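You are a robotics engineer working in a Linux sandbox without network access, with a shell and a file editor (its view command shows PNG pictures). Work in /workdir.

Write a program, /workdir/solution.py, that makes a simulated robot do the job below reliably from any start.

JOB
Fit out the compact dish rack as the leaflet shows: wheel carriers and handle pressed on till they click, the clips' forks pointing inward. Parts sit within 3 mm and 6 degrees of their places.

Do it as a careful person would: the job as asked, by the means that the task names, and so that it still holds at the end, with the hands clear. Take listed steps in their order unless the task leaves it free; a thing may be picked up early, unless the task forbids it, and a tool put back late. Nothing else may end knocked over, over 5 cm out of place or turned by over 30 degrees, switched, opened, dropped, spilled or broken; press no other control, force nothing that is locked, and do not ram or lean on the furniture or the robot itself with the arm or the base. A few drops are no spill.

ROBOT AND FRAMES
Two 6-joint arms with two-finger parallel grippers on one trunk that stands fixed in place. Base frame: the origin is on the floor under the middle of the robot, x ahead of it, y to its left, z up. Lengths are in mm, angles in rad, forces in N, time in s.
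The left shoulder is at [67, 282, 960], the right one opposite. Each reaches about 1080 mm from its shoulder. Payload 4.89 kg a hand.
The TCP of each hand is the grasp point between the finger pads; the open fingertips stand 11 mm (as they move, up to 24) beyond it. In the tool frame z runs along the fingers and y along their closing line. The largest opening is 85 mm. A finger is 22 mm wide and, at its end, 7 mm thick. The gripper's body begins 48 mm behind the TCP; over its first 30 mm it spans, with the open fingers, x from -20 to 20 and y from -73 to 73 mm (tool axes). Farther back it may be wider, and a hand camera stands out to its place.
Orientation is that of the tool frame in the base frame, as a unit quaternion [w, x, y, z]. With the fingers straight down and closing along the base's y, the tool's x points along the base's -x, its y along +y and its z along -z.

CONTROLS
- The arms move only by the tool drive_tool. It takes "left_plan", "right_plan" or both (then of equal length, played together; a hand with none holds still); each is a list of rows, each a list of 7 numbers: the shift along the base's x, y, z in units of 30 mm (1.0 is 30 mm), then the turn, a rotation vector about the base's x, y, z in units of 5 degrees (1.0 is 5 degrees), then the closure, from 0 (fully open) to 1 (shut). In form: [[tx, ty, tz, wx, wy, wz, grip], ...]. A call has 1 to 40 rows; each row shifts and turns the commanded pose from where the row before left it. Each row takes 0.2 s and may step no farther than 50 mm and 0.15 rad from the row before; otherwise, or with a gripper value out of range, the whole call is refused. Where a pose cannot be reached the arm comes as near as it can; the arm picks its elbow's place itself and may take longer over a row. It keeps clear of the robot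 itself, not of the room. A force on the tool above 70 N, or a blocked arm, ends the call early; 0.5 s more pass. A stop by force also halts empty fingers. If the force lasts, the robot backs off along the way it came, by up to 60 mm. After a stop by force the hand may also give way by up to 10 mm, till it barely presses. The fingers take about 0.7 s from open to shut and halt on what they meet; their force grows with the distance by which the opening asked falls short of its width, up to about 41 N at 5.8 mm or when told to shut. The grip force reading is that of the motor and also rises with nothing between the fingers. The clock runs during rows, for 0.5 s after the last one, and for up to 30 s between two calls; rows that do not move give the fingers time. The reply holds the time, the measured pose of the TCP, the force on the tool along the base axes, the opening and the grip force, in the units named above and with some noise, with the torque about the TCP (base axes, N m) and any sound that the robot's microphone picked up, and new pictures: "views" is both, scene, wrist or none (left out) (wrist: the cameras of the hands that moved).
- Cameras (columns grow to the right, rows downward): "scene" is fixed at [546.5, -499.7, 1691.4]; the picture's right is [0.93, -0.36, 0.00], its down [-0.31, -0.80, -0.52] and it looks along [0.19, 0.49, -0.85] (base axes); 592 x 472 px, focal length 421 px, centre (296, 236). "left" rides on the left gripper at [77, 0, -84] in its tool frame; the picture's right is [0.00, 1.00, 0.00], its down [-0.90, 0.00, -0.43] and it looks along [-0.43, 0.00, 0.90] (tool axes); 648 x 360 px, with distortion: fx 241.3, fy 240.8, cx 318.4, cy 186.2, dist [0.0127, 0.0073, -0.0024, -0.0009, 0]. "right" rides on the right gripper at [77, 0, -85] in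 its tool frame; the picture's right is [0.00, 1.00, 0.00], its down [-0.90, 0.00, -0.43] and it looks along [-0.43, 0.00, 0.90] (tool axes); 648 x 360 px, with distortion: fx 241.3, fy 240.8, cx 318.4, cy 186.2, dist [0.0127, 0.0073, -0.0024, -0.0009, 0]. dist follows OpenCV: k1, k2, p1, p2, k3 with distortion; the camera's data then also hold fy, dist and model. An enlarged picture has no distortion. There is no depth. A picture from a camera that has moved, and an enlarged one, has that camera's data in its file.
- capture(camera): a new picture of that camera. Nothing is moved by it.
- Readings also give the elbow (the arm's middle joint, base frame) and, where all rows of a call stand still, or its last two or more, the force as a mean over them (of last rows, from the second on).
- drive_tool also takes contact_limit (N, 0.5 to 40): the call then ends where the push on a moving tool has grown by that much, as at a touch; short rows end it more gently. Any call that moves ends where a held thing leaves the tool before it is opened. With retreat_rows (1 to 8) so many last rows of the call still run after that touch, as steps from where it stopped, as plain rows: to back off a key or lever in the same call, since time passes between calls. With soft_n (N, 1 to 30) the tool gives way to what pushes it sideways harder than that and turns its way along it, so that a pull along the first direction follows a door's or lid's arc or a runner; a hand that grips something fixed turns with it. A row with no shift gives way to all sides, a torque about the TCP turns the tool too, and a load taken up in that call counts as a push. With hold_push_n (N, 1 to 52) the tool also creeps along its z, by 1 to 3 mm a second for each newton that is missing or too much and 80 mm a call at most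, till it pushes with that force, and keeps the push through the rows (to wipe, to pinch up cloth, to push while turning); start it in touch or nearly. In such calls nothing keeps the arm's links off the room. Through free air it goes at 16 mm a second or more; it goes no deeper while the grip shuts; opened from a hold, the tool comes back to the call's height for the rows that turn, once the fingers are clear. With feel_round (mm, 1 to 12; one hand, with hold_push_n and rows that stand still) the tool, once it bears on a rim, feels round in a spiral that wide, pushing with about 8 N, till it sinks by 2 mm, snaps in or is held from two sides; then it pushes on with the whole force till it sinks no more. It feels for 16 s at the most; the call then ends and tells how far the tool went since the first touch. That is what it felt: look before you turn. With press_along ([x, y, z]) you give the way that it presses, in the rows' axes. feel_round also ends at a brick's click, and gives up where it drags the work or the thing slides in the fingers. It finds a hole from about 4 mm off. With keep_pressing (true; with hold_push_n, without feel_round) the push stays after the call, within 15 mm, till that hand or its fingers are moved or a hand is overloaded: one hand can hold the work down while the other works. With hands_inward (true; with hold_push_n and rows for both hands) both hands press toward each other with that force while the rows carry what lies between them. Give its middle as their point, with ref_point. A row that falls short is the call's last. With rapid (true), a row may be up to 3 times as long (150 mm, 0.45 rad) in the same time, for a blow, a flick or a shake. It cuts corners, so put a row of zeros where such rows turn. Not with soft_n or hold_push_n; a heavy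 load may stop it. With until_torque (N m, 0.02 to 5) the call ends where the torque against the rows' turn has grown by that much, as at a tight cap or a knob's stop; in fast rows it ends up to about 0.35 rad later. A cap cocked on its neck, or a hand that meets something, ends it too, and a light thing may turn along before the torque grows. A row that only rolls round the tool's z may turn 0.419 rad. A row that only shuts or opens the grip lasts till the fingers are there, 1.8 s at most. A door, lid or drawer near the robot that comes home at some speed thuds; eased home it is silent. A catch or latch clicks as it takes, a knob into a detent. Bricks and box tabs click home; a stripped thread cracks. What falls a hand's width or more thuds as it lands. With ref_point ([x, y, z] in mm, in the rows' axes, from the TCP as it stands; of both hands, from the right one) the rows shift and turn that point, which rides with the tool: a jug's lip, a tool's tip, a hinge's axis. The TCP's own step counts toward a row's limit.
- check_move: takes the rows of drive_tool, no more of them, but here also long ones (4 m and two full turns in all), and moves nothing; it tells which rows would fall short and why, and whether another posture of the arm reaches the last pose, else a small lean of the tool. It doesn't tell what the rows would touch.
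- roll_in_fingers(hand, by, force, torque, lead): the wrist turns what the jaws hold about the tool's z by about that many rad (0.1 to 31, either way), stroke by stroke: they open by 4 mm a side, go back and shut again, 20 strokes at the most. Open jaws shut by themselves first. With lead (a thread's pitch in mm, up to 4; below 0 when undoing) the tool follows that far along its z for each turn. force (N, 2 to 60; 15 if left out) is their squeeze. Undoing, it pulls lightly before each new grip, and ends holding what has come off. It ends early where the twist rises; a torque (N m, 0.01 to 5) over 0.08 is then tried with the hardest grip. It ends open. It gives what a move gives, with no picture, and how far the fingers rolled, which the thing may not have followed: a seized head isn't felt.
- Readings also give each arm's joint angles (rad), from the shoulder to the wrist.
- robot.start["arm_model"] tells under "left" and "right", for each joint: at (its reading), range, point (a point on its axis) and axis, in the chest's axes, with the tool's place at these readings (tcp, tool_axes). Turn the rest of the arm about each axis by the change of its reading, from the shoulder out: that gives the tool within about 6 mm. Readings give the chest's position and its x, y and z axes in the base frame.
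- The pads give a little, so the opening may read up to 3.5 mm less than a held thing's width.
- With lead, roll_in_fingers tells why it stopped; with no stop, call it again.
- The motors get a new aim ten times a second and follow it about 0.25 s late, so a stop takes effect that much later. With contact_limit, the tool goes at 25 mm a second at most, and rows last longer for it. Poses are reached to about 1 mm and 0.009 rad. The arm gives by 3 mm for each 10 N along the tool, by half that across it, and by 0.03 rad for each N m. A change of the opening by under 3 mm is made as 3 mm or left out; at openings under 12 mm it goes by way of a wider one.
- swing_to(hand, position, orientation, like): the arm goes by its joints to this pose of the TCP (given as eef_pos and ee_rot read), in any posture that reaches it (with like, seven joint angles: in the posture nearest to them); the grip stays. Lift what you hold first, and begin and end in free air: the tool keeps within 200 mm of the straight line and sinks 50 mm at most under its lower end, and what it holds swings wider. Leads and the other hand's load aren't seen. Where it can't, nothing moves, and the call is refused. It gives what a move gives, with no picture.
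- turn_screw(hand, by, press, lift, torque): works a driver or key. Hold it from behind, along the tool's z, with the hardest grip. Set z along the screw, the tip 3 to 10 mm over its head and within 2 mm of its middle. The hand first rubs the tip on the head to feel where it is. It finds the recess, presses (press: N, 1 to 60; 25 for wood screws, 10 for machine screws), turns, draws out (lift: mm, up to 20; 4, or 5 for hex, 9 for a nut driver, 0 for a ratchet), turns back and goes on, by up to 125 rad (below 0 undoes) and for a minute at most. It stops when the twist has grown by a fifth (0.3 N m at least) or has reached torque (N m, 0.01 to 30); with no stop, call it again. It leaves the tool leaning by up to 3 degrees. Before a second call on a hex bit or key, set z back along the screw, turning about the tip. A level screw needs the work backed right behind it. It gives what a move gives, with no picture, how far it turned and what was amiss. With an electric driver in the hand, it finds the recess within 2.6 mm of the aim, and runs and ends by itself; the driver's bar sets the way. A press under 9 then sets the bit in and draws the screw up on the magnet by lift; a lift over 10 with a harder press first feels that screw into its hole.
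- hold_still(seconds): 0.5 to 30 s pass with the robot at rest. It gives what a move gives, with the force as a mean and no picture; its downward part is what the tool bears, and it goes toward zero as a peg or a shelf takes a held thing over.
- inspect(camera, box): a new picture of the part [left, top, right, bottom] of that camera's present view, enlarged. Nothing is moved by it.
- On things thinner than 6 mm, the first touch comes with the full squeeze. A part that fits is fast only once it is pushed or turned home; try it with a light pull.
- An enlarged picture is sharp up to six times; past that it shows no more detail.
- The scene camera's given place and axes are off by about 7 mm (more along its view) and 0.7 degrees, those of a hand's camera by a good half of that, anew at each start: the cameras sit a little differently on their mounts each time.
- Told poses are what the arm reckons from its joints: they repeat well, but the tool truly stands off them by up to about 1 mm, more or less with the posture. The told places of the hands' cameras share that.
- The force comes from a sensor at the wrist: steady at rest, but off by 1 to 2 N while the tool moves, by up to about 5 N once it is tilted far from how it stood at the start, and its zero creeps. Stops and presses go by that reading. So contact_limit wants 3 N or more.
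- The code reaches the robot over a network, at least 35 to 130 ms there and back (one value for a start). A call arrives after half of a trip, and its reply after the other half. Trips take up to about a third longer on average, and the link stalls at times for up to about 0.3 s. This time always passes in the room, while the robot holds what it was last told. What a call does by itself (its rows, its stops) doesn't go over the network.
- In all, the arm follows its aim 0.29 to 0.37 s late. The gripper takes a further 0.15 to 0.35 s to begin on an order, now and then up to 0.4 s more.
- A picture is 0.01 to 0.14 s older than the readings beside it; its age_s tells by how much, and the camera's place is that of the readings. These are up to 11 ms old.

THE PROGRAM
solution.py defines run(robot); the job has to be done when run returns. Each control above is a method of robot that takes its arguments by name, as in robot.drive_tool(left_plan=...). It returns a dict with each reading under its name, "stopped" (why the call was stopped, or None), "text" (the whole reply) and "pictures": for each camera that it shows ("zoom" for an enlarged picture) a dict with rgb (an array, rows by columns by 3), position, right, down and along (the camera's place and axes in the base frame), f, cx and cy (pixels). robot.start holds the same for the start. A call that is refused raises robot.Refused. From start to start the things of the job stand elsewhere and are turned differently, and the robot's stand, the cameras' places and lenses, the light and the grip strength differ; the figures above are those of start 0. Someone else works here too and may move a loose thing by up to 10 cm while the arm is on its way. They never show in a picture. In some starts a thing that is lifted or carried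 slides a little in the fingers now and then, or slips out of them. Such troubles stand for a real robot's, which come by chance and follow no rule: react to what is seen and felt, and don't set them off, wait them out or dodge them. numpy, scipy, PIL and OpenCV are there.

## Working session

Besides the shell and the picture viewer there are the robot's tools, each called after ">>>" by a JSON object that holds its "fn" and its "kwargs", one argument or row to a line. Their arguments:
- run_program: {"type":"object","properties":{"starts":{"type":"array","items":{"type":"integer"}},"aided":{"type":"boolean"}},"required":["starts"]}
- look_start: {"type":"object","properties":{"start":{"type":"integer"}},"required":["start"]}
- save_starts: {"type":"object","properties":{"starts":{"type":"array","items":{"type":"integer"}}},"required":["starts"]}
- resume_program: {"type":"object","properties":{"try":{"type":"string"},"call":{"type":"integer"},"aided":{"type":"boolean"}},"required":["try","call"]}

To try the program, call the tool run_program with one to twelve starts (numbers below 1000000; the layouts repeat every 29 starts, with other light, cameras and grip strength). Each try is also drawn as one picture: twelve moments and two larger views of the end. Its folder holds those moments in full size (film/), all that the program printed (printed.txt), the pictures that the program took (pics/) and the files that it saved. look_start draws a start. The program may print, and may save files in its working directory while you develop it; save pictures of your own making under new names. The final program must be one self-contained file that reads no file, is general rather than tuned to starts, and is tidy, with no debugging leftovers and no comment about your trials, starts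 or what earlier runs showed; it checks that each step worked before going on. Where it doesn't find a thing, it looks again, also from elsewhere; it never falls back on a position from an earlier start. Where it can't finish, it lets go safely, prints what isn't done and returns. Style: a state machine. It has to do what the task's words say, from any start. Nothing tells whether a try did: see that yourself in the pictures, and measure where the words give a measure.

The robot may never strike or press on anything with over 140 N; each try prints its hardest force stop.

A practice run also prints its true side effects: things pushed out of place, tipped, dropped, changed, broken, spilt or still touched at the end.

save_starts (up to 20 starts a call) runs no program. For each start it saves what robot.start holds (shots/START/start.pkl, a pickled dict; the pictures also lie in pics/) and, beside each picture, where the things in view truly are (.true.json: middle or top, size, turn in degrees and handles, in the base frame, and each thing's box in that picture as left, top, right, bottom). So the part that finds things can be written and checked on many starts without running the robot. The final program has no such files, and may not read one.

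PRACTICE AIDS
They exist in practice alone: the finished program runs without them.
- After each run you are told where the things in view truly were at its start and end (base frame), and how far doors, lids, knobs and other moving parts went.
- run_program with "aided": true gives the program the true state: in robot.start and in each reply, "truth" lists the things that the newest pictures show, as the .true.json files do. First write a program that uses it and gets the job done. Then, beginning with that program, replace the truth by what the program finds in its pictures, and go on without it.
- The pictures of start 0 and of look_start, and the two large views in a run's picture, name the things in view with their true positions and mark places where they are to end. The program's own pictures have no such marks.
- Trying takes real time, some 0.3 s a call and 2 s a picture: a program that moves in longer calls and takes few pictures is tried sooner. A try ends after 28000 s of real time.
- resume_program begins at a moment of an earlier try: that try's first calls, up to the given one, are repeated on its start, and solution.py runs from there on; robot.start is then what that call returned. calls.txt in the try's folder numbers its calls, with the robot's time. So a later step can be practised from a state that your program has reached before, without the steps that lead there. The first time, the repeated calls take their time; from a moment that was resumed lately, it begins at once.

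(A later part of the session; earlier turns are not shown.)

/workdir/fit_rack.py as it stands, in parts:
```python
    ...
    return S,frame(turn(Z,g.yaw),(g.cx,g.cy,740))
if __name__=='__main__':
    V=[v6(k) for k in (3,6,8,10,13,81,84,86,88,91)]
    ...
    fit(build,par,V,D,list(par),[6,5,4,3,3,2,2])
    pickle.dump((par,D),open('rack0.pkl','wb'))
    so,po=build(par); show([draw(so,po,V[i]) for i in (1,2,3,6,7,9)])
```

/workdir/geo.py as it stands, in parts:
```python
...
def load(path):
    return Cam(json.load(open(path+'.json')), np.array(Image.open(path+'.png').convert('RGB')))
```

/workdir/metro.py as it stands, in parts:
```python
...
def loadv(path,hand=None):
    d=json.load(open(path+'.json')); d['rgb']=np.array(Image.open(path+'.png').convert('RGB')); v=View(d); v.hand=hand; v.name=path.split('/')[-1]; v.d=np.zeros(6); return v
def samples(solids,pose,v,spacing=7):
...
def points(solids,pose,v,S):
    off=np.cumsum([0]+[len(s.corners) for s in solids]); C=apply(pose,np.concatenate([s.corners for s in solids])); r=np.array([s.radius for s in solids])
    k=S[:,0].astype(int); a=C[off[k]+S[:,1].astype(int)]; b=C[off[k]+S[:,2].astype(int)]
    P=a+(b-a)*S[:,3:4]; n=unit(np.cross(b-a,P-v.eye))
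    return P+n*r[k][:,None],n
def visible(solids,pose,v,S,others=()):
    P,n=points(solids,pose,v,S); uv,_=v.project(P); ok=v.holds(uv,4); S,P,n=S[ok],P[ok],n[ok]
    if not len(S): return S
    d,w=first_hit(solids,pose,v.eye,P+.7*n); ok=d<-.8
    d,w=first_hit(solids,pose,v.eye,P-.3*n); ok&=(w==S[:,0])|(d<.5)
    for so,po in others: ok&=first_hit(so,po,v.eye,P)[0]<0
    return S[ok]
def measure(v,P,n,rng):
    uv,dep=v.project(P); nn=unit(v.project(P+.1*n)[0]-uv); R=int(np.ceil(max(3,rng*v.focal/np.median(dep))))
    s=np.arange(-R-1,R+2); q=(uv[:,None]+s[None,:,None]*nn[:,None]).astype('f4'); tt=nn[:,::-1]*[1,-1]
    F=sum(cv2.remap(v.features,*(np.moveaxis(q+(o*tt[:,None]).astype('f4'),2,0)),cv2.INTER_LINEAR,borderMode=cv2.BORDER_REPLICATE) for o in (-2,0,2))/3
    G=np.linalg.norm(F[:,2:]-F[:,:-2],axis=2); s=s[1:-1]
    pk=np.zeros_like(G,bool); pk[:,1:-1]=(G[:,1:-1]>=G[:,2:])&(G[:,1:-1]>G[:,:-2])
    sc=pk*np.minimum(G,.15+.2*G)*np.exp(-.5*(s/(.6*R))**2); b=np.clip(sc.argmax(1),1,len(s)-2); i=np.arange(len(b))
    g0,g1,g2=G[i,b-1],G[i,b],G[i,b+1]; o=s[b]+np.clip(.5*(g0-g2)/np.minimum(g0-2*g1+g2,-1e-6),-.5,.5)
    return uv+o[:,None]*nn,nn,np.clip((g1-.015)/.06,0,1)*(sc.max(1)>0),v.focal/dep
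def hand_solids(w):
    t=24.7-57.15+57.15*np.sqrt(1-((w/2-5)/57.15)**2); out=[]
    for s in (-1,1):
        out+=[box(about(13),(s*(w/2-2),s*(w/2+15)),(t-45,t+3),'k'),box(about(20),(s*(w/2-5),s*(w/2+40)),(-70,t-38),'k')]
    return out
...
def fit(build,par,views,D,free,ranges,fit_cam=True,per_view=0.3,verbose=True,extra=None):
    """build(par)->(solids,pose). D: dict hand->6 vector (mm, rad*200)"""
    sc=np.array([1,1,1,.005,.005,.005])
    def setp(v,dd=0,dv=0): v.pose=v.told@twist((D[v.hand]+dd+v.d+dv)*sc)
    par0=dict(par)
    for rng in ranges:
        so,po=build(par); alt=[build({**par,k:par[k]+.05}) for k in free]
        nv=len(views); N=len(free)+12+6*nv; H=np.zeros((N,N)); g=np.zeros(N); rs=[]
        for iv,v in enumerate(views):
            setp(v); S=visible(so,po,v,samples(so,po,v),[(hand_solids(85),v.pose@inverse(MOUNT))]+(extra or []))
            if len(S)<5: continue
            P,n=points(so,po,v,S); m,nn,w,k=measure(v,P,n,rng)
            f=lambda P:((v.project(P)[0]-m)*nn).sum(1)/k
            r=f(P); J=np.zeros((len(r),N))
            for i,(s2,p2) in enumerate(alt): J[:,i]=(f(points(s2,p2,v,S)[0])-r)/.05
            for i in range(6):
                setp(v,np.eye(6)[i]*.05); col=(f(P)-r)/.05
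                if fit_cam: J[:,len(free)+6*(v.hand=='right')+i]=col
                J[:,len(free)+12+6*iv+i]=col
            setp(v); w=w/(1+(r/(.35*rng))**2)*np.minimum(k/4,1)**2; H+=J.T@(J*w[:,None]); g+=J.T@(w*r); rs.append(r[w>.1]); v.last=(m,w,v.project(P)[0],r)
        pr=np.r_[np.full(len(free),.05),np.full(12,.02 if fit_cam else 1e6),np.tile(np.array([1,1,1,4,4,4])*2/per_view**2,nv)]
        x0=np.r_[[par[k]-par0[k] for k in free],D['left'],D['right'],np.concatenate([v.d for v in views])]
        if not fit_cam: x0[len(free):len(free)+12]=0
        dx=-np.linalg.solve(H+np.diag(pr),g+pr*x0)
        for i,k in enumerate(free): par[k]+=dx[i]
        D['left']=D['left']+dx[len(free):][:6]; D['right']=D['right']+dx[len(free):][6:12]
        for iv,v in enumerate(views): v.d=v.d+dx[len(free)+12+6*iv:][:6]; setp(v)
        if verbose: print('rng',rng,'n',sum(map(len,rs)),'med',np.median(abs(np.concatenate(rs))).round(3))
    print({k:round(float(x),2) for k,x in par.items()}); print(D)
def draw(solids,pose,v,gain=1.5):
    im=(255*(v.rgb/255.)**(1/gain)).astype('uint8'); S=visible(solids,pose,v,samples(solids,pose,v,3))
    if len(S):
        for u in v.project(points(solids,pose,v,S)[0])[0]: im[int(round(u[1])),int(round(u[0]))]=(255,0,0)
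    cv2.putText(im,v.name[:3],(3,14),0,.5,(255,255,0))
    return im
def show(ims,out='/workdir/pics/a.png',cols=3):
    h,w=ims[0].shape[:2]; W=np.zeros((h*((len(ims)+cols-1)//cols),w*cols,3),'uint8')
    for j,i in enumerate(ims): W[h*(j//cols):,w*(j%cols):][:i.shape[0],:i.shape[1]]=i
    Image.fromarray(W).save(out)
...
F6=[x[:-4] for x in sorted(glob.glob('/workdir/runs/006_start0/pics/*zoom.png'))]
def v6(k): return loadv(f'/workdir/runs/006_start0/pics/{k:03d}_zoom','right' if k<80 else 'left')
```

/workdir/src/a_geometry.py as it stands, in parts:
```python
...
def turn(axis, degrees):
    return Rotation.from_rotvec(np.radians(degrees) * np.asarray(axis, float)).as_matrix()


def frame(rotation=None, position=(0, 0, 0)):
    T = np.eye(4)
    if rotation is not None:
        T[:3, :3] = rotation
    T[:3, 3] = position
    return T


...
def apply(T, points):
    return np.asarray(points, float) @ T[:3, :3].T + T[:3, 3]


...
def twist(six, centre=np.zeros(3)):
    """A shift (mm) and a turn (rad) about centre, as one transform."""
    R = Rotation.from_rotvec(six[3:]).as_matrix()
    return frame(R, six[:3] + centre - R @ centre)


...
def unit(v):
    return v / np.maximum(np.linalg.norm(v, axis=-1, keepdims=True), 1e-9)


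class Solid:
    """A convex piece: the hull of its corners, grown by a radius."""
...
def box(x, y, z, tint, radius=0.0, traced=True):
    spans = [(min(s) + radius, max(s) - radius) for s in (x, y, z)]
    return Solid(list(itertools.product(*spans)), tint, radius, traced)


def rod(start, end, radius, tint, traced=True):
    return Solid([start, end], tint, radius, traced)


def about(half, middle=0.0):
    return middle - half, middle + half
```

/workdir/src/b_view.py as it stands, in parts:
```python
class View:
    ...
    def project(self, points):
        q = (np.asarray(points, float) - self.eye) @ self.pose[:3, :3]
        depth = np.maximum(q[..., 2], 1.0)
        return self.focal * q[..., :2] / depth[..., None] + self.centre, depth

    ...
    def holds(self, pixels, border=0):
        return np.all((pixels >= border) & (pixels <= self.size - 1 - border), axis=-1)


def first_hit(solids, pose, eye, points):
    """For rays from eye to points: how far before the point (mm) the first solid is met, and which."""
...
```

View /workdir/pics/a.png

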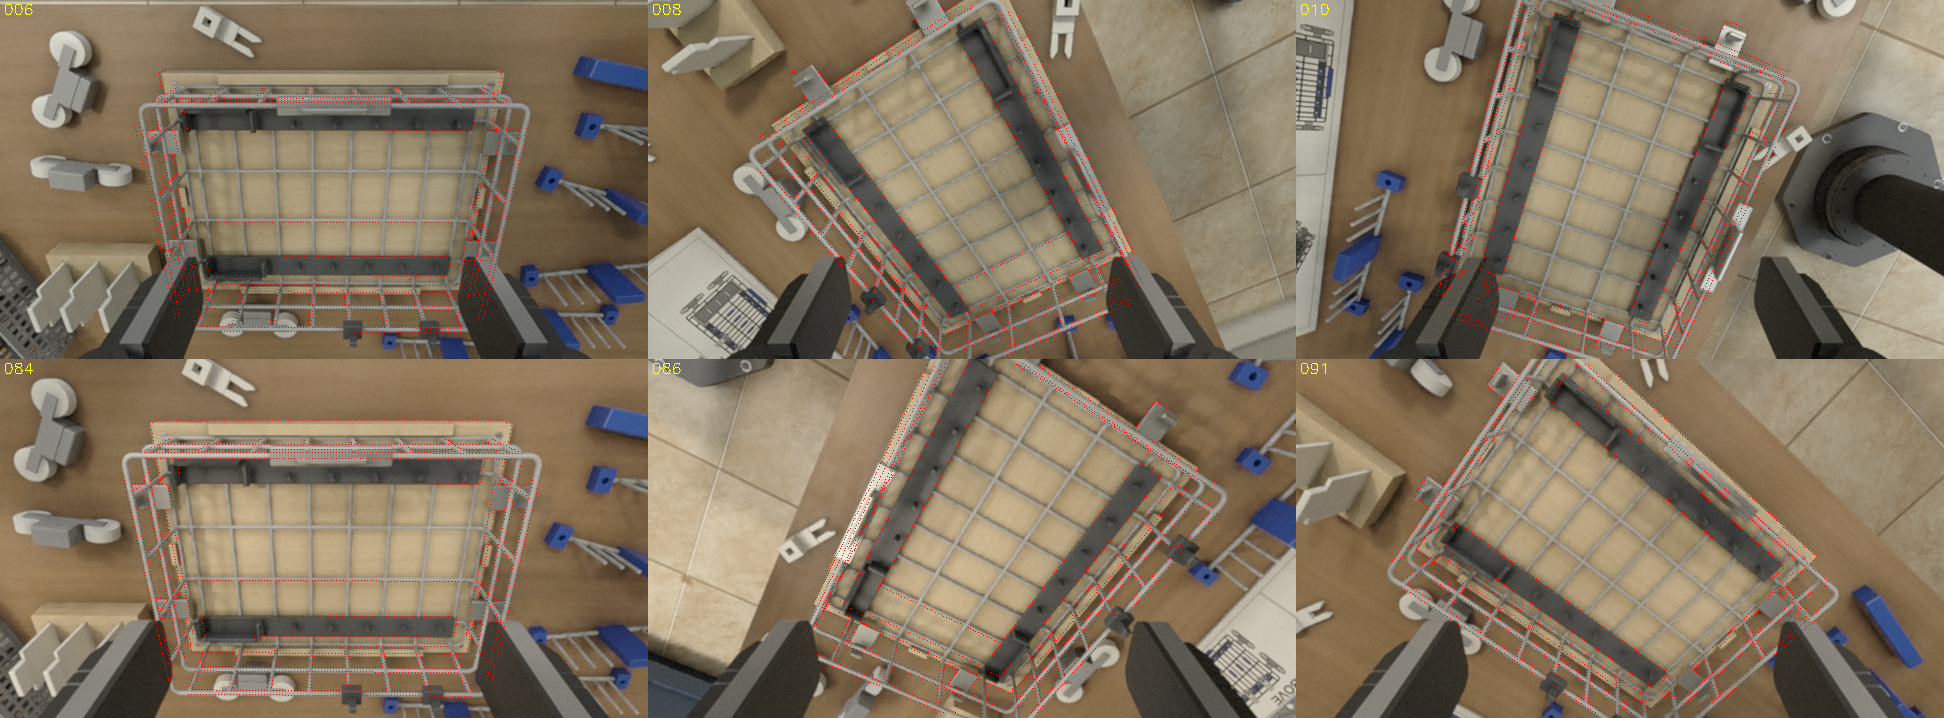

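```bash
cd /workdir; sed -i 's/np.minimum(k\/4,1)\*\*2/np.minimum(k\/3,1)/; s/rs.append(r\[w>.1\])/rs.append(r[w>.05])/' metro.py; cat > fit_rack2.py <<'EOF'
from metro import *
import pickle, fit_rack
par,D=pickle.load(open('rack0.pkl','rb'))
par.update(dict(ty=182,tw=7.5,tt=1.7,tz=45,px=85,py0=-38,pp=40,pr=3,pz=37,ox=118,oy0=22,oy1=102,ob=10,oz0=95,oz1=106,ow=3.5,oz2=116,
 hx=-118,hy=0,hl=48,hw=7,hz0=95,hz1=103,bl=28,bt=1.7,bz2=115,kx=96,ky0=-138,ky1=-77,kz=40,kt=4))
def build(p):
    g=type('P',(),p); S,T=fit_rack.build(p)
    for s in (-1,1):
        for t in (-1,1): S.append(box(about(g.tw,s*g.bx),about(g.tt,t*g.ty),(g.bz,g.tz),'s'))
        for k in range(5): S.append(rod((s*g.px,g.py0+k*g.pp,g.rz-1),(s*g.px,g.py0+k*g.pp,g.pz),g.pr,'d'))
        S+=[box((s*g.kx,s*(g.kx+g.kt)),(g.ky0,g.ky1),(g.rz,g.kz),'d'),box((s*g.rx0,s*g.kx),(g.ky0-g.kt,g.ky0),(g.rz,g.kz),'d'),box((s*g.rx0,s*g.kx),(g.ky1,g.ky1+g.kt),(g.rz,g.kz),'d')]
    for y in (g.oy0,g.oy1):
        S+=[box(about(g.ob,g.ox),about(g.ob,y),(g.oz0,g.oz1),'d'),box(about(g.ow,g.ox),about(g.ow,y),(g.oz1,g.oz2),'d')]
    S+=[box(about(g.hw,g.hx),about(g.hl,g.hy),(g.hz0,g.hz1),'s'),box(about(g.bt,g.hx),about(g.bl,g.hy),(g.hz1,g.bz2),'s')]
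    return S,T
if __name__=='__main__':
    ks=[int(f.split('/')[-1][:3]) for f in F6]; ks=[k for k in ks if k<=50 or 81<=k<=127]
    V=[v6(k) for k in ks]
    fit(build,par,V,D,list(par),[3,3,2,2,1.5,1.5,1,1,.8],per_view=.3)
    pickle.dump((par,D,{v.name:v.d for v in V}),open('rack1.pkl','wb'))
    print(np.array([v.d for v in V]).std(0))
    so,po=build(par); show([draw(so,po,V[ks.index(k)]) for k in (35,45,47,103,106,110,115,124,30)])
EOF
time python3 fit_rack2.py
```

```text
rng 3 n 20723 med 0.51
rng 3 n 18955 med 0.319
rng 2 n 18295 med 0.244
rng 2 n 18449 med 0.218
rng 1.5 n 17866 med 0.189
rng 1.5 n 18622 med 0.187
rng 1 n 19102 med 0.154
rng 1 n 19726 med 0.142
rng 0.8 n 19348 med 0.124
{'cx': 774.34, 'cy': 43.35, 'yaw': -0.02, 'fx': 118.03, 'fy': 155.62, 'z0': 21.98, 'z1': 64.74, 'z2': 97.53, 'r0': 1.86, 'r1': 2.03, 'r2': 2.05, 'zc': 21.47, 'zl': 22.1, 'rc': 2.01, 'lx0': 30.06, 'lx1': 85.05, 'cp': 40.17, 'rx0': 76.41, 'rx1': 102.66, 'ry': 141.61, 'rz': 27.56, 'bx': 64.06, 'bw': 12.09, 'by0': 153.68, 'by1': 189.57, 'bz': 32.79, 'bz0': 30.17, 'jx': 130.83, 'jy': 164.41, 'jz': 21.09, 'ty': 182.34, 'tw': 7.47, 'tt': 1.57, 'tz': 46.37, 'px': 84.89, 'py0': -36.49, 'pp': 39.68, 'pr': 2.77, 'pz': 37.14, 'ox': 117.79, 'oy0': 22.31, 'oy1': 102.47, 'ob': 9.78, 'oz0': 97.74, 'oz1': 101.05, 'ow': 3.56, 'oz2': 118.17, 'hx': -118.13, 'hy': -0.82, 'hl': 48.48, 'hw': 6.73, 'hz0': 94.9, 'hz1': 102.26, 'bl': 27.81, 'bt': 2.18, 'bz2': 115.66, 'kx': 96.13, 'ky0': -137.06, 'ky1': -76.52, 'kz': 40.12, 'kt': 4.41}
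{'left': array([ 0.94,  1.19, 11.56,  0.54, -1.63, -0.36]), 'right': array([-0.72, -1.73, -8.19,  0.23, -0.84, -0.04])}
[0.14 0.18 0.04 0.07 0.06 0.01]
real	0m27.736s
user	0m42.546s
sys	0m0.297s
```

View /workdir/pics/a.png

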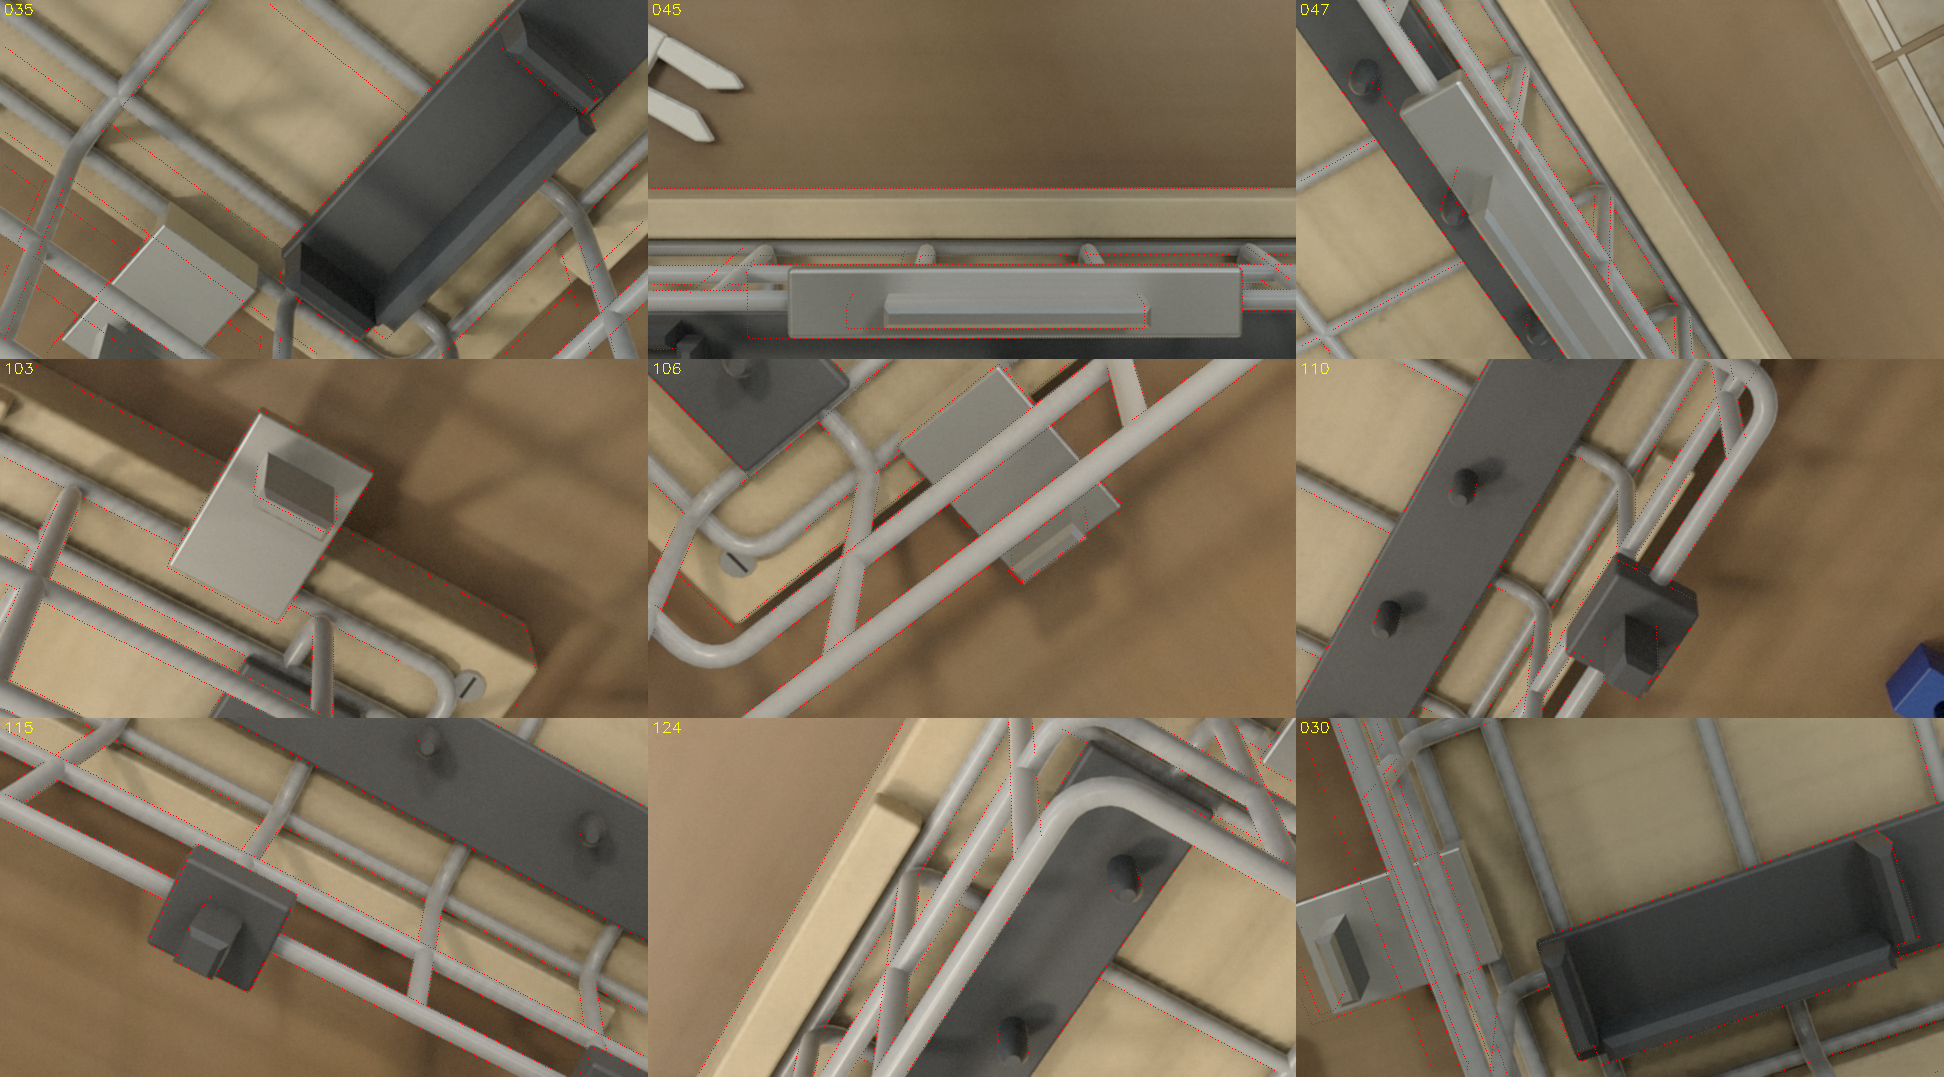

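```bash
cd /workdir; cat > fit_rack3.py <<'EOF'
from metro import *
import pickle
par,D,vd=pickle.load(open('rack1.pkl','rb'))
par.update(cy=47,fy=152,by0=150,by1=186,ty=178.6,py0=-40,oy0=18.7,oy1=98.9,hy=0,hl=44.5,bl=24,ky0=-140.7,ky1=-80.2,ry0=-145,ry1=138,jy=161,cp=39.2,bz0=22,
  tw=7,tt=1.7,tz=44,tz2=47,tw2=6,tt2=.7,oz0=95,oz1=103,ow=3.6,oz2=116,oz3=119,ow2=2.5,bz2=113,bz3=116,bt2=.8,pz=36,pz2=40,pr2=1.5,lx1=88,ex=119,ey=153,ez=26,el=105,em=12)
par.pop('ry')
def spike(x,y,hx,hy,z0,z1,z2,hx2,hy2,t):
    return Solid([(x+a*u,y+b*w,z) for u,w,z in ((hx,hy,z0),(hx,hy,z1),(hx2,hy2,z2)) for a in (-1,1) for b in (-1,1)],t)
def peg(x,y,r,z0,z1,z2,r2,t):
    return Solid([(x+q*np.cos(a),y+q*np.sin(a),z) for q,z in ((r,z0),(r,z1),(r2,z2)) for a in np.arange(12)*np.pi/6],t)
def build(p):
    g=type('P',(),p); S=[]
    for z,r in ((g.z0,g.r0),(g.z1,g.r1),(g.z2,g.r2)):
        for s in (-1,1):
            S+=[rod((s*g.fx,-g.fy+14,z),(s*g.fx,g.fy-14,z),r,'w'),rod((-g.fx+14,s*g.fy,z),(g.fx-14,s*g.fy,z),r,'w')]
    for k in range(8):
        y=(k-3.5)*g.cp; S.append(rod((-g.fx+10,y,g.zc),(g.fx-10,y,g.zc),g.rc,'w'))
        for s in (-1,1): S.append(rod((s*g.fx,y,g.zc+10),(s*g.fx,y,g.z2),g.rc,'w'))
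    for x in (-g.lx1,-g.lx0,g.lx0,g.lx1):
        S.append(rod((x,-g.fy+10,g.zl),(x,g.fy-10,g.zl),g.rc,'w'))
        for s in (-1,1): S.append(rod((x,s*g.fy,g.zl+10),(x,s*g.fy,g.z2),g.rc,'w'))
    for s in (-1,1):
        S.append(box((s*g.rx0,s*g.rx1),(g.ry0,g.ry1),(g.rz-4,g.rz),'d'))
        for t in (-1,1): S.append(box(about(g.bw,s*g.bx),(t*g.by0,t*g.by1),(g.bz0,g.bz),'s'))
        for t in (-1,1): S.append(spike(s*g.bx,t*g.ty,g.tw,g.tt,g.bz,g.tz,g.tz2,g.tw2,g.tt2,'s'))
        for k in range(5): S.append(peg(s*g.px,g.py0+k*g.pp,g.pr,g.rz,g.pz,g.pz2,g.pr2,'d'))
        S+=[box((s*g.kx,s*(g.kx+g.kt)),(g.ky0,g.ky1),(g.rz,g.kz),'d'),box((s*g.rx0,s*g.kx),(g.ky0-g.kt,g.ky0),(g.rz,g.kz),'d'),box((s*g.rx0,s*g.kx),(g.ky1,g.ky1+g.kt),(g.rz,g.kz),'d')]
        S+=[box((s*(g.ex+2),s*g.jx),about(g.el),(g.jz,g.ez),'j',traced=False),box(about(g.em),(s*(g.ey+2),s*g.jy),(g.jz,g.ez),'j',traced=False)]
    S.append(box(about(g.jx),about(g.jy),(0,g.jz),'j'))
    for y in (g.oy0,g.oy1):
        S+=[box(about(g.ob,g.ox),about(g.ob,y),(g.oz0,g.oz1),'d'),spike(g.ox,y,g.ow,g.ow,g.oz1,g.oz2,g.oz3,g.ow2,g.ow2,'d')]
    S+=[box(about(g.hw,g.hx),about(g.hl,g.hy),(g.hz0,g.hz1),'s'),spike(g.hx,g.hy,g.bt,g.bl,g.hz1,g.bz2,g.bz3,g.bt2,g.bl-1,'s')]
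    return S,frame(turn(Z,g.yaw),(g.cx,g.cy,740))
if __name__=='__main__':
    ks=[int(f.split('/')[-1][:3]) for f in F6]; ks=[k for k in ks if k<=50 or 81<=k<=127]
    V=[v6(k) for k in ks]
    fit(build,par,V,D,[k for k in par if k[0]!='e'],[4,4,3,3,2,2,1.5,1.5,1,1,1,.8,.8],per_view=.3)
    pickle.dump((par,D,{v.name:v.d for v in V}),open('rack2.pkl','wb'))
    print(np.array([v.d for v in V]).std(0))
    so,po=build(par); show([draw(so,po,V[ks.index(k)]) for k in (35,45,38,103,110,30)])
EOF
time python3 fit_rack3.py
```

```text
rng 4 n 24156 med 0.45
rng 4 n 28528 med 0.342
rng 3 n 28436 med 0.288
rng 3 n 28659 med 0.268
rng 2 n 27566 med 0.232
rng 2 n 27656 med 0.213
rng 1.5 n 26678 med 0.186
rng 1.5 n 26672 med 0.175
rng 1 n 24332 med 0.146
rng 1 n 24271 med 0.141
rng 1 n 24213 med 0.138
rng 0.8 n 22721 med 0.123
rng 0.8 n 22612 med 0.121
{'cx': 774.47, 'cy': 46.76, 'yaw': 0.02, 'fx': 117.91, 'fy': 152.15, 'z0': 21.69, 'z1': 64.69, 'z2': 97.49, 'r0': 1.91, 'r1': 2.02, 'r2': 2.03, 'zc': 21.58, 'zl': 21.45, 'rc': 1.98, 'lx0': 30.04, 'lx1': 84.97, 'cp': 39.19, 'rx0': 76.48, 'rx1': 102.5, 'rz': 27.7, 'bx': 64.06, 'bw': 12.01, 'by0': 150.34, 'by1': 186.02, 'bz': 31.48, 'bz0': 31.1, 'jx': 130.66, 'jy': 161.93, 'jz': 19.3, 'ty': 179.95, 'tw': 6.75, 'tt': 0.21, 'tz': 43.83, 'px': 84.88, 'py0': -38.74, 'pp': 39.43, 'pr': 2.8, 'pz': 35.86, 'ox': 118.1, 'oy0': 19.77, 'oy1': 99.06, 'ob': 9.83, 'oz0': 96.57, 'oz1': 99.43, 'ow': 3.53, 'oz2': 117.17, 'hx': -117.85, 'hy': -1.18, 'hl': 43.96, 'hw': 6.64, 'hz0': 94.07, 'hz1': 101.93, 'bl': 24.45, 'bt': 1.66, 'bz2': 115.33, 'kx': 95.83, 'ky0': -140.8, 'ky1': -82.04, 'kz': 38.9, 'kt': 5.04, 'ry0': -144.75, 'ry1': 136.97, 'tz2': 47.71, 'tw2': 6.93, 'tt2': -0.06, 'oz3': 118.61, 'ow2': 2.13, 'bz3': 115.25, 'bt2': 2.17, 'pz2': 39.1, 'pr2':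 2.28, 'ex': 119.0, 'ey': 153.0, 'ez': 26.0, 'el': 105.0, 'em': 12.0}
{'left': array([ 0.75,  1.66, 12.91,  0.86, -1.37, -0.5 ]), 'right': array([-1.76, -1.44, -7.75,  0.23, -0.4 , -0.11])}
[0.16 0.19 0.05 0.08 0.07 0.01]
real	0m44.912s
user	1m8.608s
sys	0m0.389s
```

View /workdir/pics/a.png

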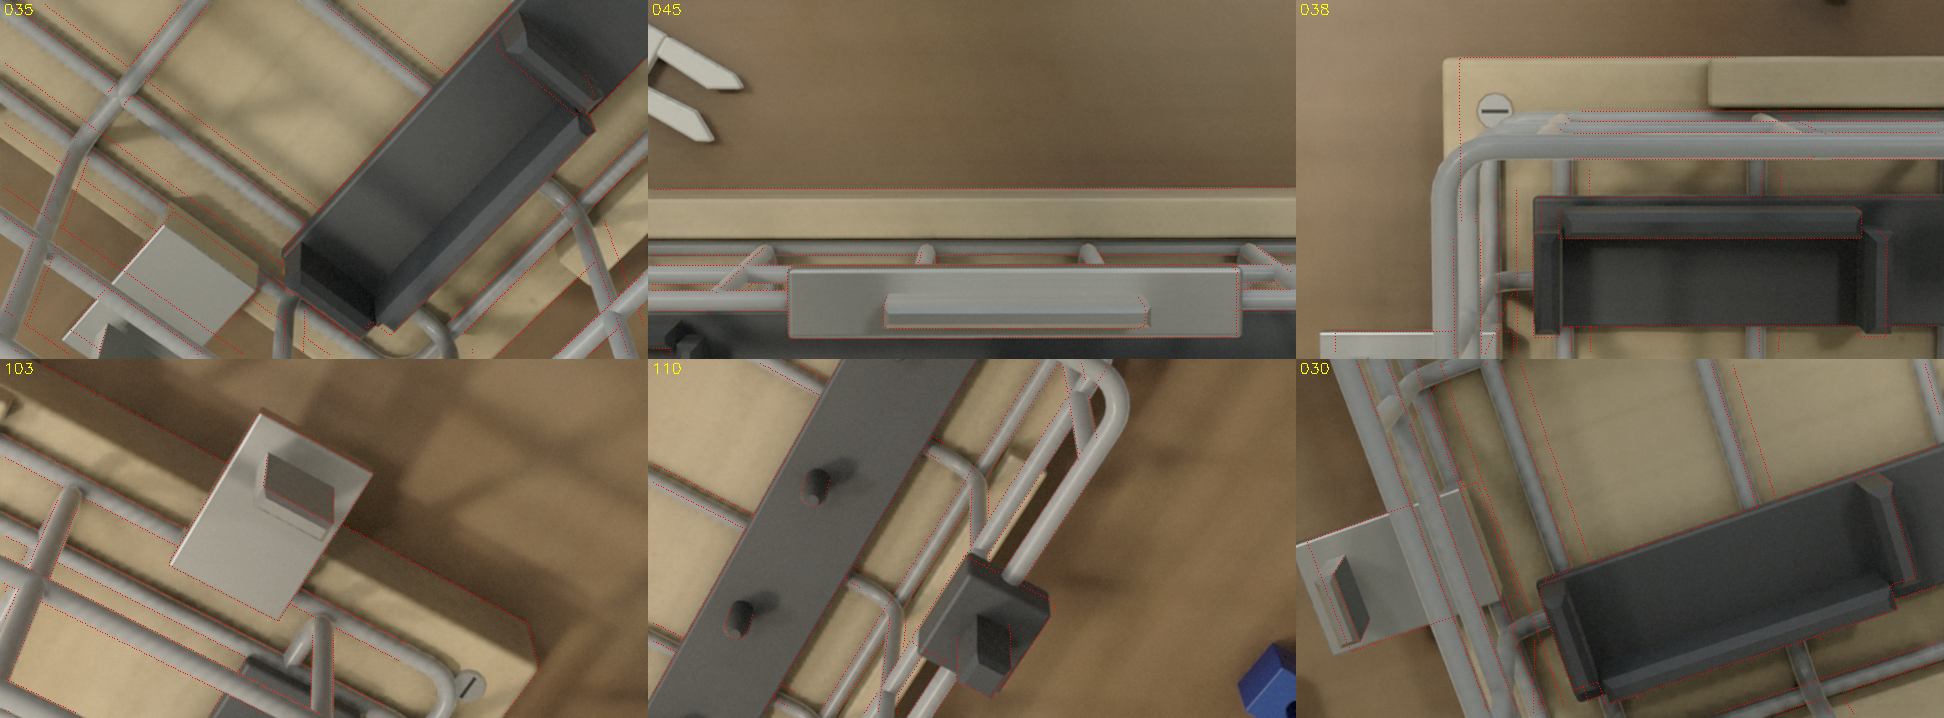

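```bash
cd /workdir; python3 - <<'EOF'
s=open('metro.py').read()
a=s.index('def visible'); b=s.index('def hand_solids')
s=s[:a]+'''TINT={'t':(.6,.3),'j':(.38,.55),'w':(0,.5),'s':(.05,.45),'d':(0,.15),'g':(0,.35),'W':(.08,.8),'b':(-1.2,.2),'k':(0,.1),'?':(.5,.4)}
def visible(solids,pose,v,S,others=()):
    P,n=points(solids,pose,v,S); uv,_=v.project(P); ok=v.holds(uv,4); S,P,n=S[ok],P[ok],n[ok]
    if not len(S): return np.zeros((0,6))
    d,bg=first_hit(solids,pose,v.eye,P+.7*n); ok=d<-.8
    d,w=first_hit(solids,pose,v.eye,P-.3*n); ok&=(w==S[:,0])|(d<.5)
    for so,po in others: ok&=first_hit(so,po,v.eye,P)[0]<0
    T=np.array([TINT[s.tint] for s in solids]+[TINT['t']])
    return np.c_[S,T[bg]-T[S[:,0].astype(int)]][ok]
def measure(v,P,n,rng,pol):
    uv,dep=v.project(P); nn=unit(v.project(P+.1*n)[0]-uv); R=int(np.ceil(max(3,rng*v.focal/np.median(dep))))
    s=np.arange(-R-2,R+3); q=(uv[:,None]+s[None,:,None]*nn[:,None]).astype('f4'); tt=nn[:,::-1]*[1,-1]
    if not hasattr(v,'sm'): v.sm=cv2.GaussianBlur(v.rgb.astype('f4'),(0,0),.7)+5
    F=sum(cv2.remap(v.sm,*(np.moveaxis(q+(o*tt[:,None]).astype('f4'),2,0)),cv2.INTER_LINEAR,borderMode=cv2.BORDER_REPLICATE) for o in (-2,0,2))/3
    I=F.mean(2); C=(F[...,0]-F[...,2])/I
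    G=np.linalg.norm(F[:,3:-1]-F[:,1:-3],axis=2)/I.mean(1,keepdims=True); s=s[2:-2]
    dC=(C[:,4:]-C[:,:-4])*np.sign(pol[:,:1]); dI=np.log(I[:,4:]/I[:,:-4])
    E=np.where(abs(pol[:,:1])>.2,np.clip(dC/.15,0,1),np.where(abs(pol[:,1:])>.2,np.clip(dI*np.sign(pol[:,1:])/.3,0,1),.4*np.clip(abs(dI)/.3,0,1)))
    pk=np.zeros_like(G,bool); pk[:,1:-1]=(G[:,1:-1]>=G[:,2:])&(G[:,1:-1]>G[:,:-2])
    sc=pk*E*np.minimum(G,.15+.2*G)*np.exp(-.5*(s/(.6*R))**2); b=np.clip(sc.argmax(1),1,len(s)-2); i=np.arange(len(b))
    g0,g1,g2=G[i,b-1],G[i,b],G[i,b+1]; o=s[b]+np.clip(.5*(g0-g2)/np.minimum(g0-2*g1+g2,-1e-6),-.5,.5)
    return uv+o[:,None]*nn,nn,E[i,b]*np.clip((g1-.03)/.1,0,1)*(sc.max(1)>0),v.focal/dep
'''+s[b:]
s=s.replace("measure(v,P,n,rng)\n","measure(v,P,n,rng,S[:,4:])\n")
open('metro.py','w').write(s)
s=open('fit_rack3.py').read()
s=s.replace("par.pop('ry')","par.pop('ry'); par.update(cy=45,fy=154,cp=40,by0=152,by1=188,ty=180.5,py0=-38,oy0=21,oy1=101,hy=0,ky0=-139,ky1=-79,ry0=-143,ry1=139,jy=163.7,bz=31.5,lx1=85,tz=44,tz2=47)")
s=s.replace("if k[0]!='e']","if k[0]!='e' and k not in ('tt2','tw2','tz','bt2','bz2','ow2','oz2','pr2','pz','tt','bt','bz0','oz0')]")
open('fit_rack3.py','w').write(s)
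EOF
time python3 fit_rack3.py | tail -4
```

```text
rng 0.8 n 23622 med 0.142
{'cx': 774.55, 'cy': 44.91, 'yaw': -0.01, 'fx': 117.77, 'fy': 154.27, 'z0': 21.37, 'z1': 64.04, 'z2': 96.83, 'r0': 1.75, 'r1': 1.94, 'r2': 1.94, 'zc': 21.43, 'zl': 20.82, 'rc': 1.89, 'lx0': 30.08, 'lx1': 84.88, 'cp': 39.85, 'rx0': 76.2, 'rx1': 102.25, 'rz': 26.82, 'bx': 64.14, 'bw': 10.82, 'by0': 153.14, 'by1': 187.47, 'bz': 33.13, 'bz0': 22.0, 'jx': 130.53, 'jy': 164.08, 'jz': 18.33, 'ty': 181.09, 'tw': 8.04, 'tt': 1.7, 'tz': 44.0, 'px': 84.45, 'py0': -37.64, 'pp': 39.68, 'pr': 2.16, 'pz': 36.0, 'ox': 118.2, 'oy0': 21.88, 'oy1': 101.33, 'ob': 9.85, 'oz0': 95.0, 'oz1': 98.57, 'ow': 3.61, 'oz2': 116.0, 'hx': -117.62, 'hy': 0.47, 'hl': 44.34, 'hw': 6.75, 'hz0': 99.53, 'hz1': 100.2, 'bl': 24.85, 'bt': 2.18, 'bz2': 113.0, 'kx': 95.9, 'ky0': -139.3, 'ky1': -79.96, 'kz': 38.54, 'kt': 4.93, 'ry0': -144.89, 'ry1': 139.24, 'tz2': 47.71, 'tw2': 6.0, 'tt2': 0.7, 'oz3': 118.06, 'ow2': 2.5, 'bz3': 117.24, 'bt2': 0.8, 'pz2': 39.65, 'pr2': 1.5, 'ex': 119.0, 'ey': 153.0, 'ez': 26.0, 'el': 105.0, 'em': 12.0}
{'left': array([ 0.68,  1.36, 13.96,  0.8 , -1.18, -0.37]), 'right': array([-2.34, -1.47, -6.95,  0.2 , -0.25,  0.2 ])}
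[0.15 0.25 0.05 0.11 0.07 0.01]
real	0m41.805s
user	1m9.042s
sys	0m0.443s
```

View /workdir/pics/a.png

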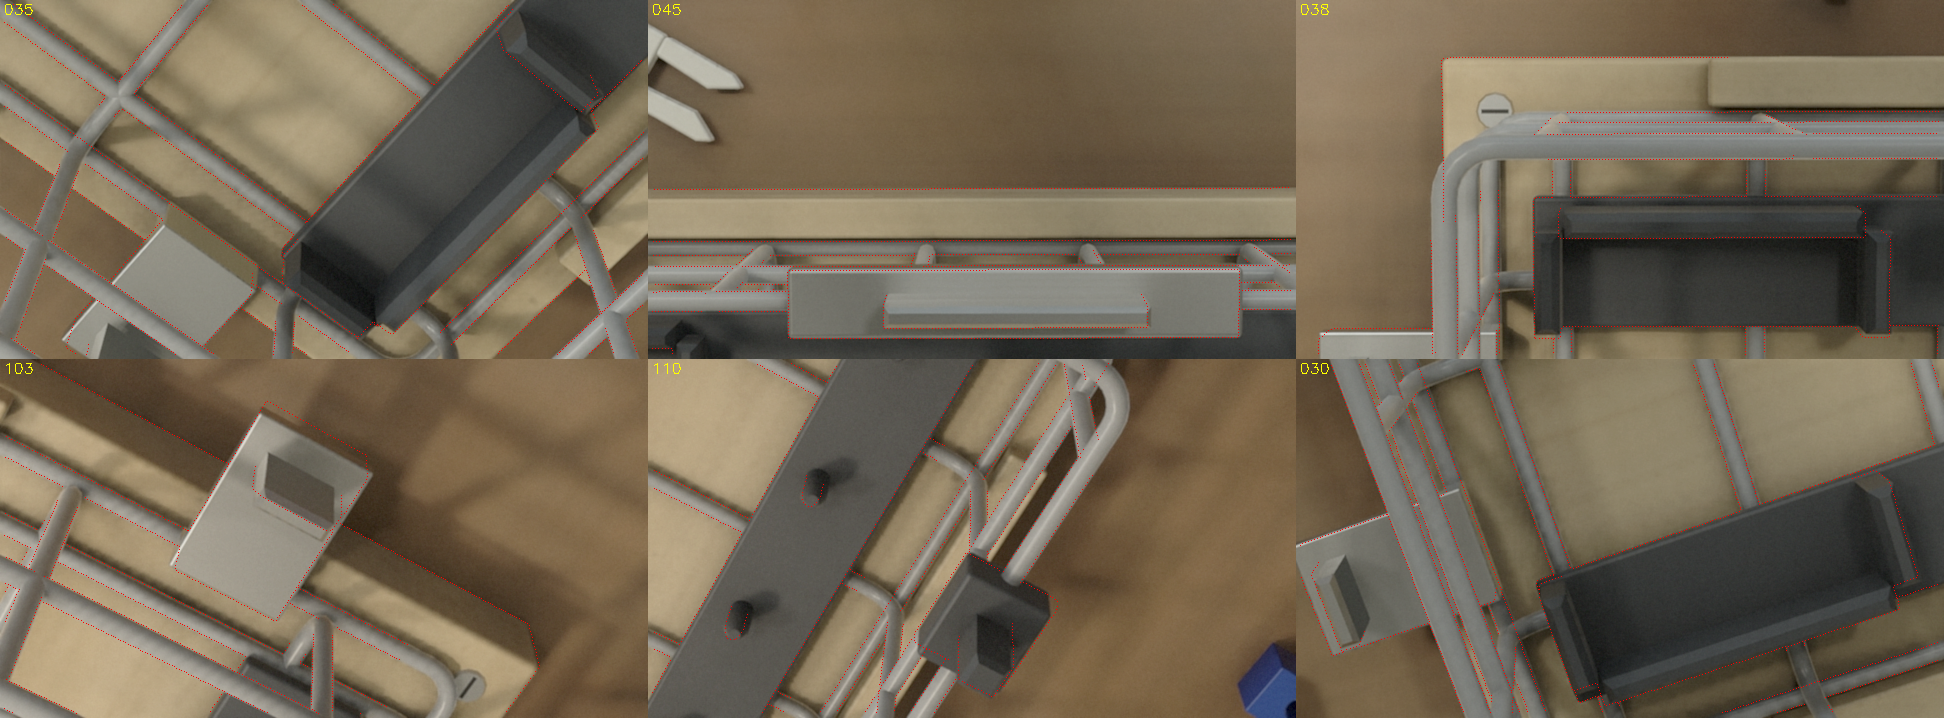

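```bash
cd /workdir; python3 - <<'EOF'
s=open('metro.py').read()
s=s.replace("def setp(v,dd=0,dv=0): v.pose=v.told@twist((D[v.hand]+dd+v.d+dv)*sc)","def setp(v,dd=0,dv=0): v.pose=v.told@twist((D[v.hand]+dd+v.d+dv)*sc); v.focal=v.f0*(1+par.get('F'+v.hand,0)/200)")
s=s.replace("v.d=np.zeros(6); return v","v.d=np.zeros(6); v.f0=v.focal; return v")
s=s.replace("            for i in range(6):\n","            if 'F'+v.hand in free:\n                v.focal+=v.f0*.05/200; J[:,free.index('F'+v.hand)]=(f(P)-r)/.05; setp(v)\n            for i in range(6):\n")
open('metro.py','w').write(s)
s=open('fit_rack3.py').read()
s=s.replace("S.append(box(about(g.bw,s*g.bx),(t*g.by0,t*g.by1),(g.bz0,g.bz),'s'))","S+=[box(about(g.bw,s*g.bx),(t*g.by0,t*g.by1),(g.bz-.1,g.bz),'s'),box(about(g.bw-.8,s*g.bx),(t*(g.by0+.8),t*(g.by1-.8)),(g.bz0,g.bz-1),'t',traced=False)]")
s=s.replace("def spike","par.update(Fleft=0,Fright=0,hz0=94,hz1=102,oz0=94,oz1=102)\ndef spike")
s=s.replace("'bz0','oz0')","'bz0','oz0','cp','pp','hz0')").replace("[4,4,3,3,2,2,1.5,1.5,1,1,1,.8,.8]","[3,2,2,1.5,1.5,1,1,1,.8,.8,.8,.8]").replace("par.update(cy=45,","par.update(pp=40,cy=45,")
s=s.replace("per_view=.3","per_view=.15")
open('fit_rack3.py','w').write(s)
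EOF
time python3 fit_rack3.py | tail -4; cat > ortho2.py <<'EOF'
from metro import *
import pickle
par,D,vd=pickle.load(open('rack2.pkl','rb'))
def cal(v):
    v.pose=v.told@twist((D[v.hand]+vd.get(v.name,0))*np.array([1,1,1,.005,.005,.005])); v.focal=v.f0*(1+par.get('F'+v.hand,0)/200); return v
TR=frame(turn(Z,par['yaw']),(par['cx'],par['cy'],740))
def patch(v,T,c,half,U=Y,V=X,n=240,grid=5):
    s=(np.arange(n)+.5)/n*2*half-half; A,B=np.meshgrid(s,s)
    P=apply(T,np.array(c,float)+A[...,None]*U+B[...,None]*V); uv=v.project(P)[0].astype('f4')
    im=cv2.remap(v.rgb,uv[...,0],uv[...,1],cv2.INTER_CUBIC).astype(float); lo,hi=np.percentile(im,1),np.percentile(im,99.5)
    im=(255*np.clip((im-lo)/(hi-lo+1),0,1)**.8).astype('uint8'); ov=im.copy()
    for g in np.arange(-100,100,grid):
        k=int((g+half)/2/half*n)
        if 0<=k<n: ov[k,:]=ov[:,k]=(255,0,0) if g==0 else (0,255,255)
    im=cv2.addWeighted(im,.65,ov,.35,0); cv2.putText(im,v.name[:3]+' '+str(c),(2,11),0,.38,(255,255,0)); return im
EOF
python3 - <<'EOF'
from ortho2 import *
P=lambda k,c,h=12: patch(cal(v6(k)),TR,c,h)
show([P(k,(64,181,48)) for k in (101,103,106)]+[P(k,(64,-181,48)) for k in (23,25,28,30)]+[P(101,(64,181,32))]
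+[P(k,(118,101,119)) for k in (108,110,113)]+[P(k,(118,21,119)) for k in (115,117,120)]+[P(45,(-118,22,117)),P(45,(-118,-22,117))]
+[P(k,(-85,122,40)) for k in (122,124,127)]+[P(k,(85,122,40)) for k in (101,113)]+[P(k,(85,42,40)) for k in (110,117,120)]
+[P(38,(-90,-80,27.5),15),P(38,(-90,-138,27.5),15),P(30,(90,-80,27.5),15),P(30,(90,-138,27.5),15),P(38,(-90,-80,40),15),P(38,(-90,-138,40),15),P(30,(90,-80,40),15),P(30,(90,-138,40),15)],cols=8)
EOF
```

```text
rng 0.8 n 22259 med 0.148
{'cx': 774.64, 'cy': 44.94, 'yaw': -0.0, 'fx': 117.91, 'fy': 154.19, 'z0': 22.19, 'z1': 64.89, 'z2': 97.63, 'r0': 1.7, 'r1': 1.94, 'r2': 1.94, 'zc': 23.07, 'zl': 21.06, 'rc': 1.94, 'lx0': 30.19, 'lx1': 84.96, 'cp': 40.0, 'rx0': 76.32, 'rx1': 102.54, 'rz': 27.84, 'bx': 64.02, 'bw': 11.93, 'by0': 152.41, 'by1': 187.94, 'bz': 31.63, 'bz0': 22.0, 'jx': 130.53, 'jy': 163.8, 'jz': 19.73, 'ty': 180.31, 'tw': 7.66, 'tt': 1.7, 'tz': 44.0, 'px': 84.7, 'py0': -37.47, 'pp': 40.0, 'pr': 2.45, 'pz': 36.0, 'ox': 118.57, 'oy0': 21.32, 'oy1': 101.03, 'ob': 9.49, 'oz0': 94.0, 'oz1': 99.65, 'ow': 3.69, 'oz2': 116.0, 'hx': -117.66, 'hy': 0.48, 'hl': 44.07, 'hw': 6.56, 'hz0': 94.0, 'hz1': 101.54, 'bl': 25.07, 'bt': 2.18, 'bz2': 113.0, 'kx': 95.98, 'ky0': -139.39, 'ky1': -79.25, 'kz': 40.1, 'kt': 4.74, 'ry0': -144.8, 'ry1': 139.24, 'tz2': 50.68, 'tw2': 6.0, 'tt2': 0.7, 'oz3': 118.85, 'ow2': 2.5, 'bz3': 118.27, 'bt2': 0.8, 'pz2': 37.81, 'pr2': 1.5, 'ex': 119.0, 'ey': 153.0, 'ez': 26.0, 'el': 105.0, 'em': 12.0, 'Fleft': -0.84, 'Fright': -0.3}
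{'left': array([ 0.14,  1.53, 14.21,  0.57, -0.82, -0.37]), 'right': array([-2.2 , -1.24, -7.7 ,  0.13, -0.27,  0.22])}
[0.06 0.11 0.01 0.04 0.02 0.  ]
real	0m38.395s
user	1m5.107s
sys	0m0.410s
```

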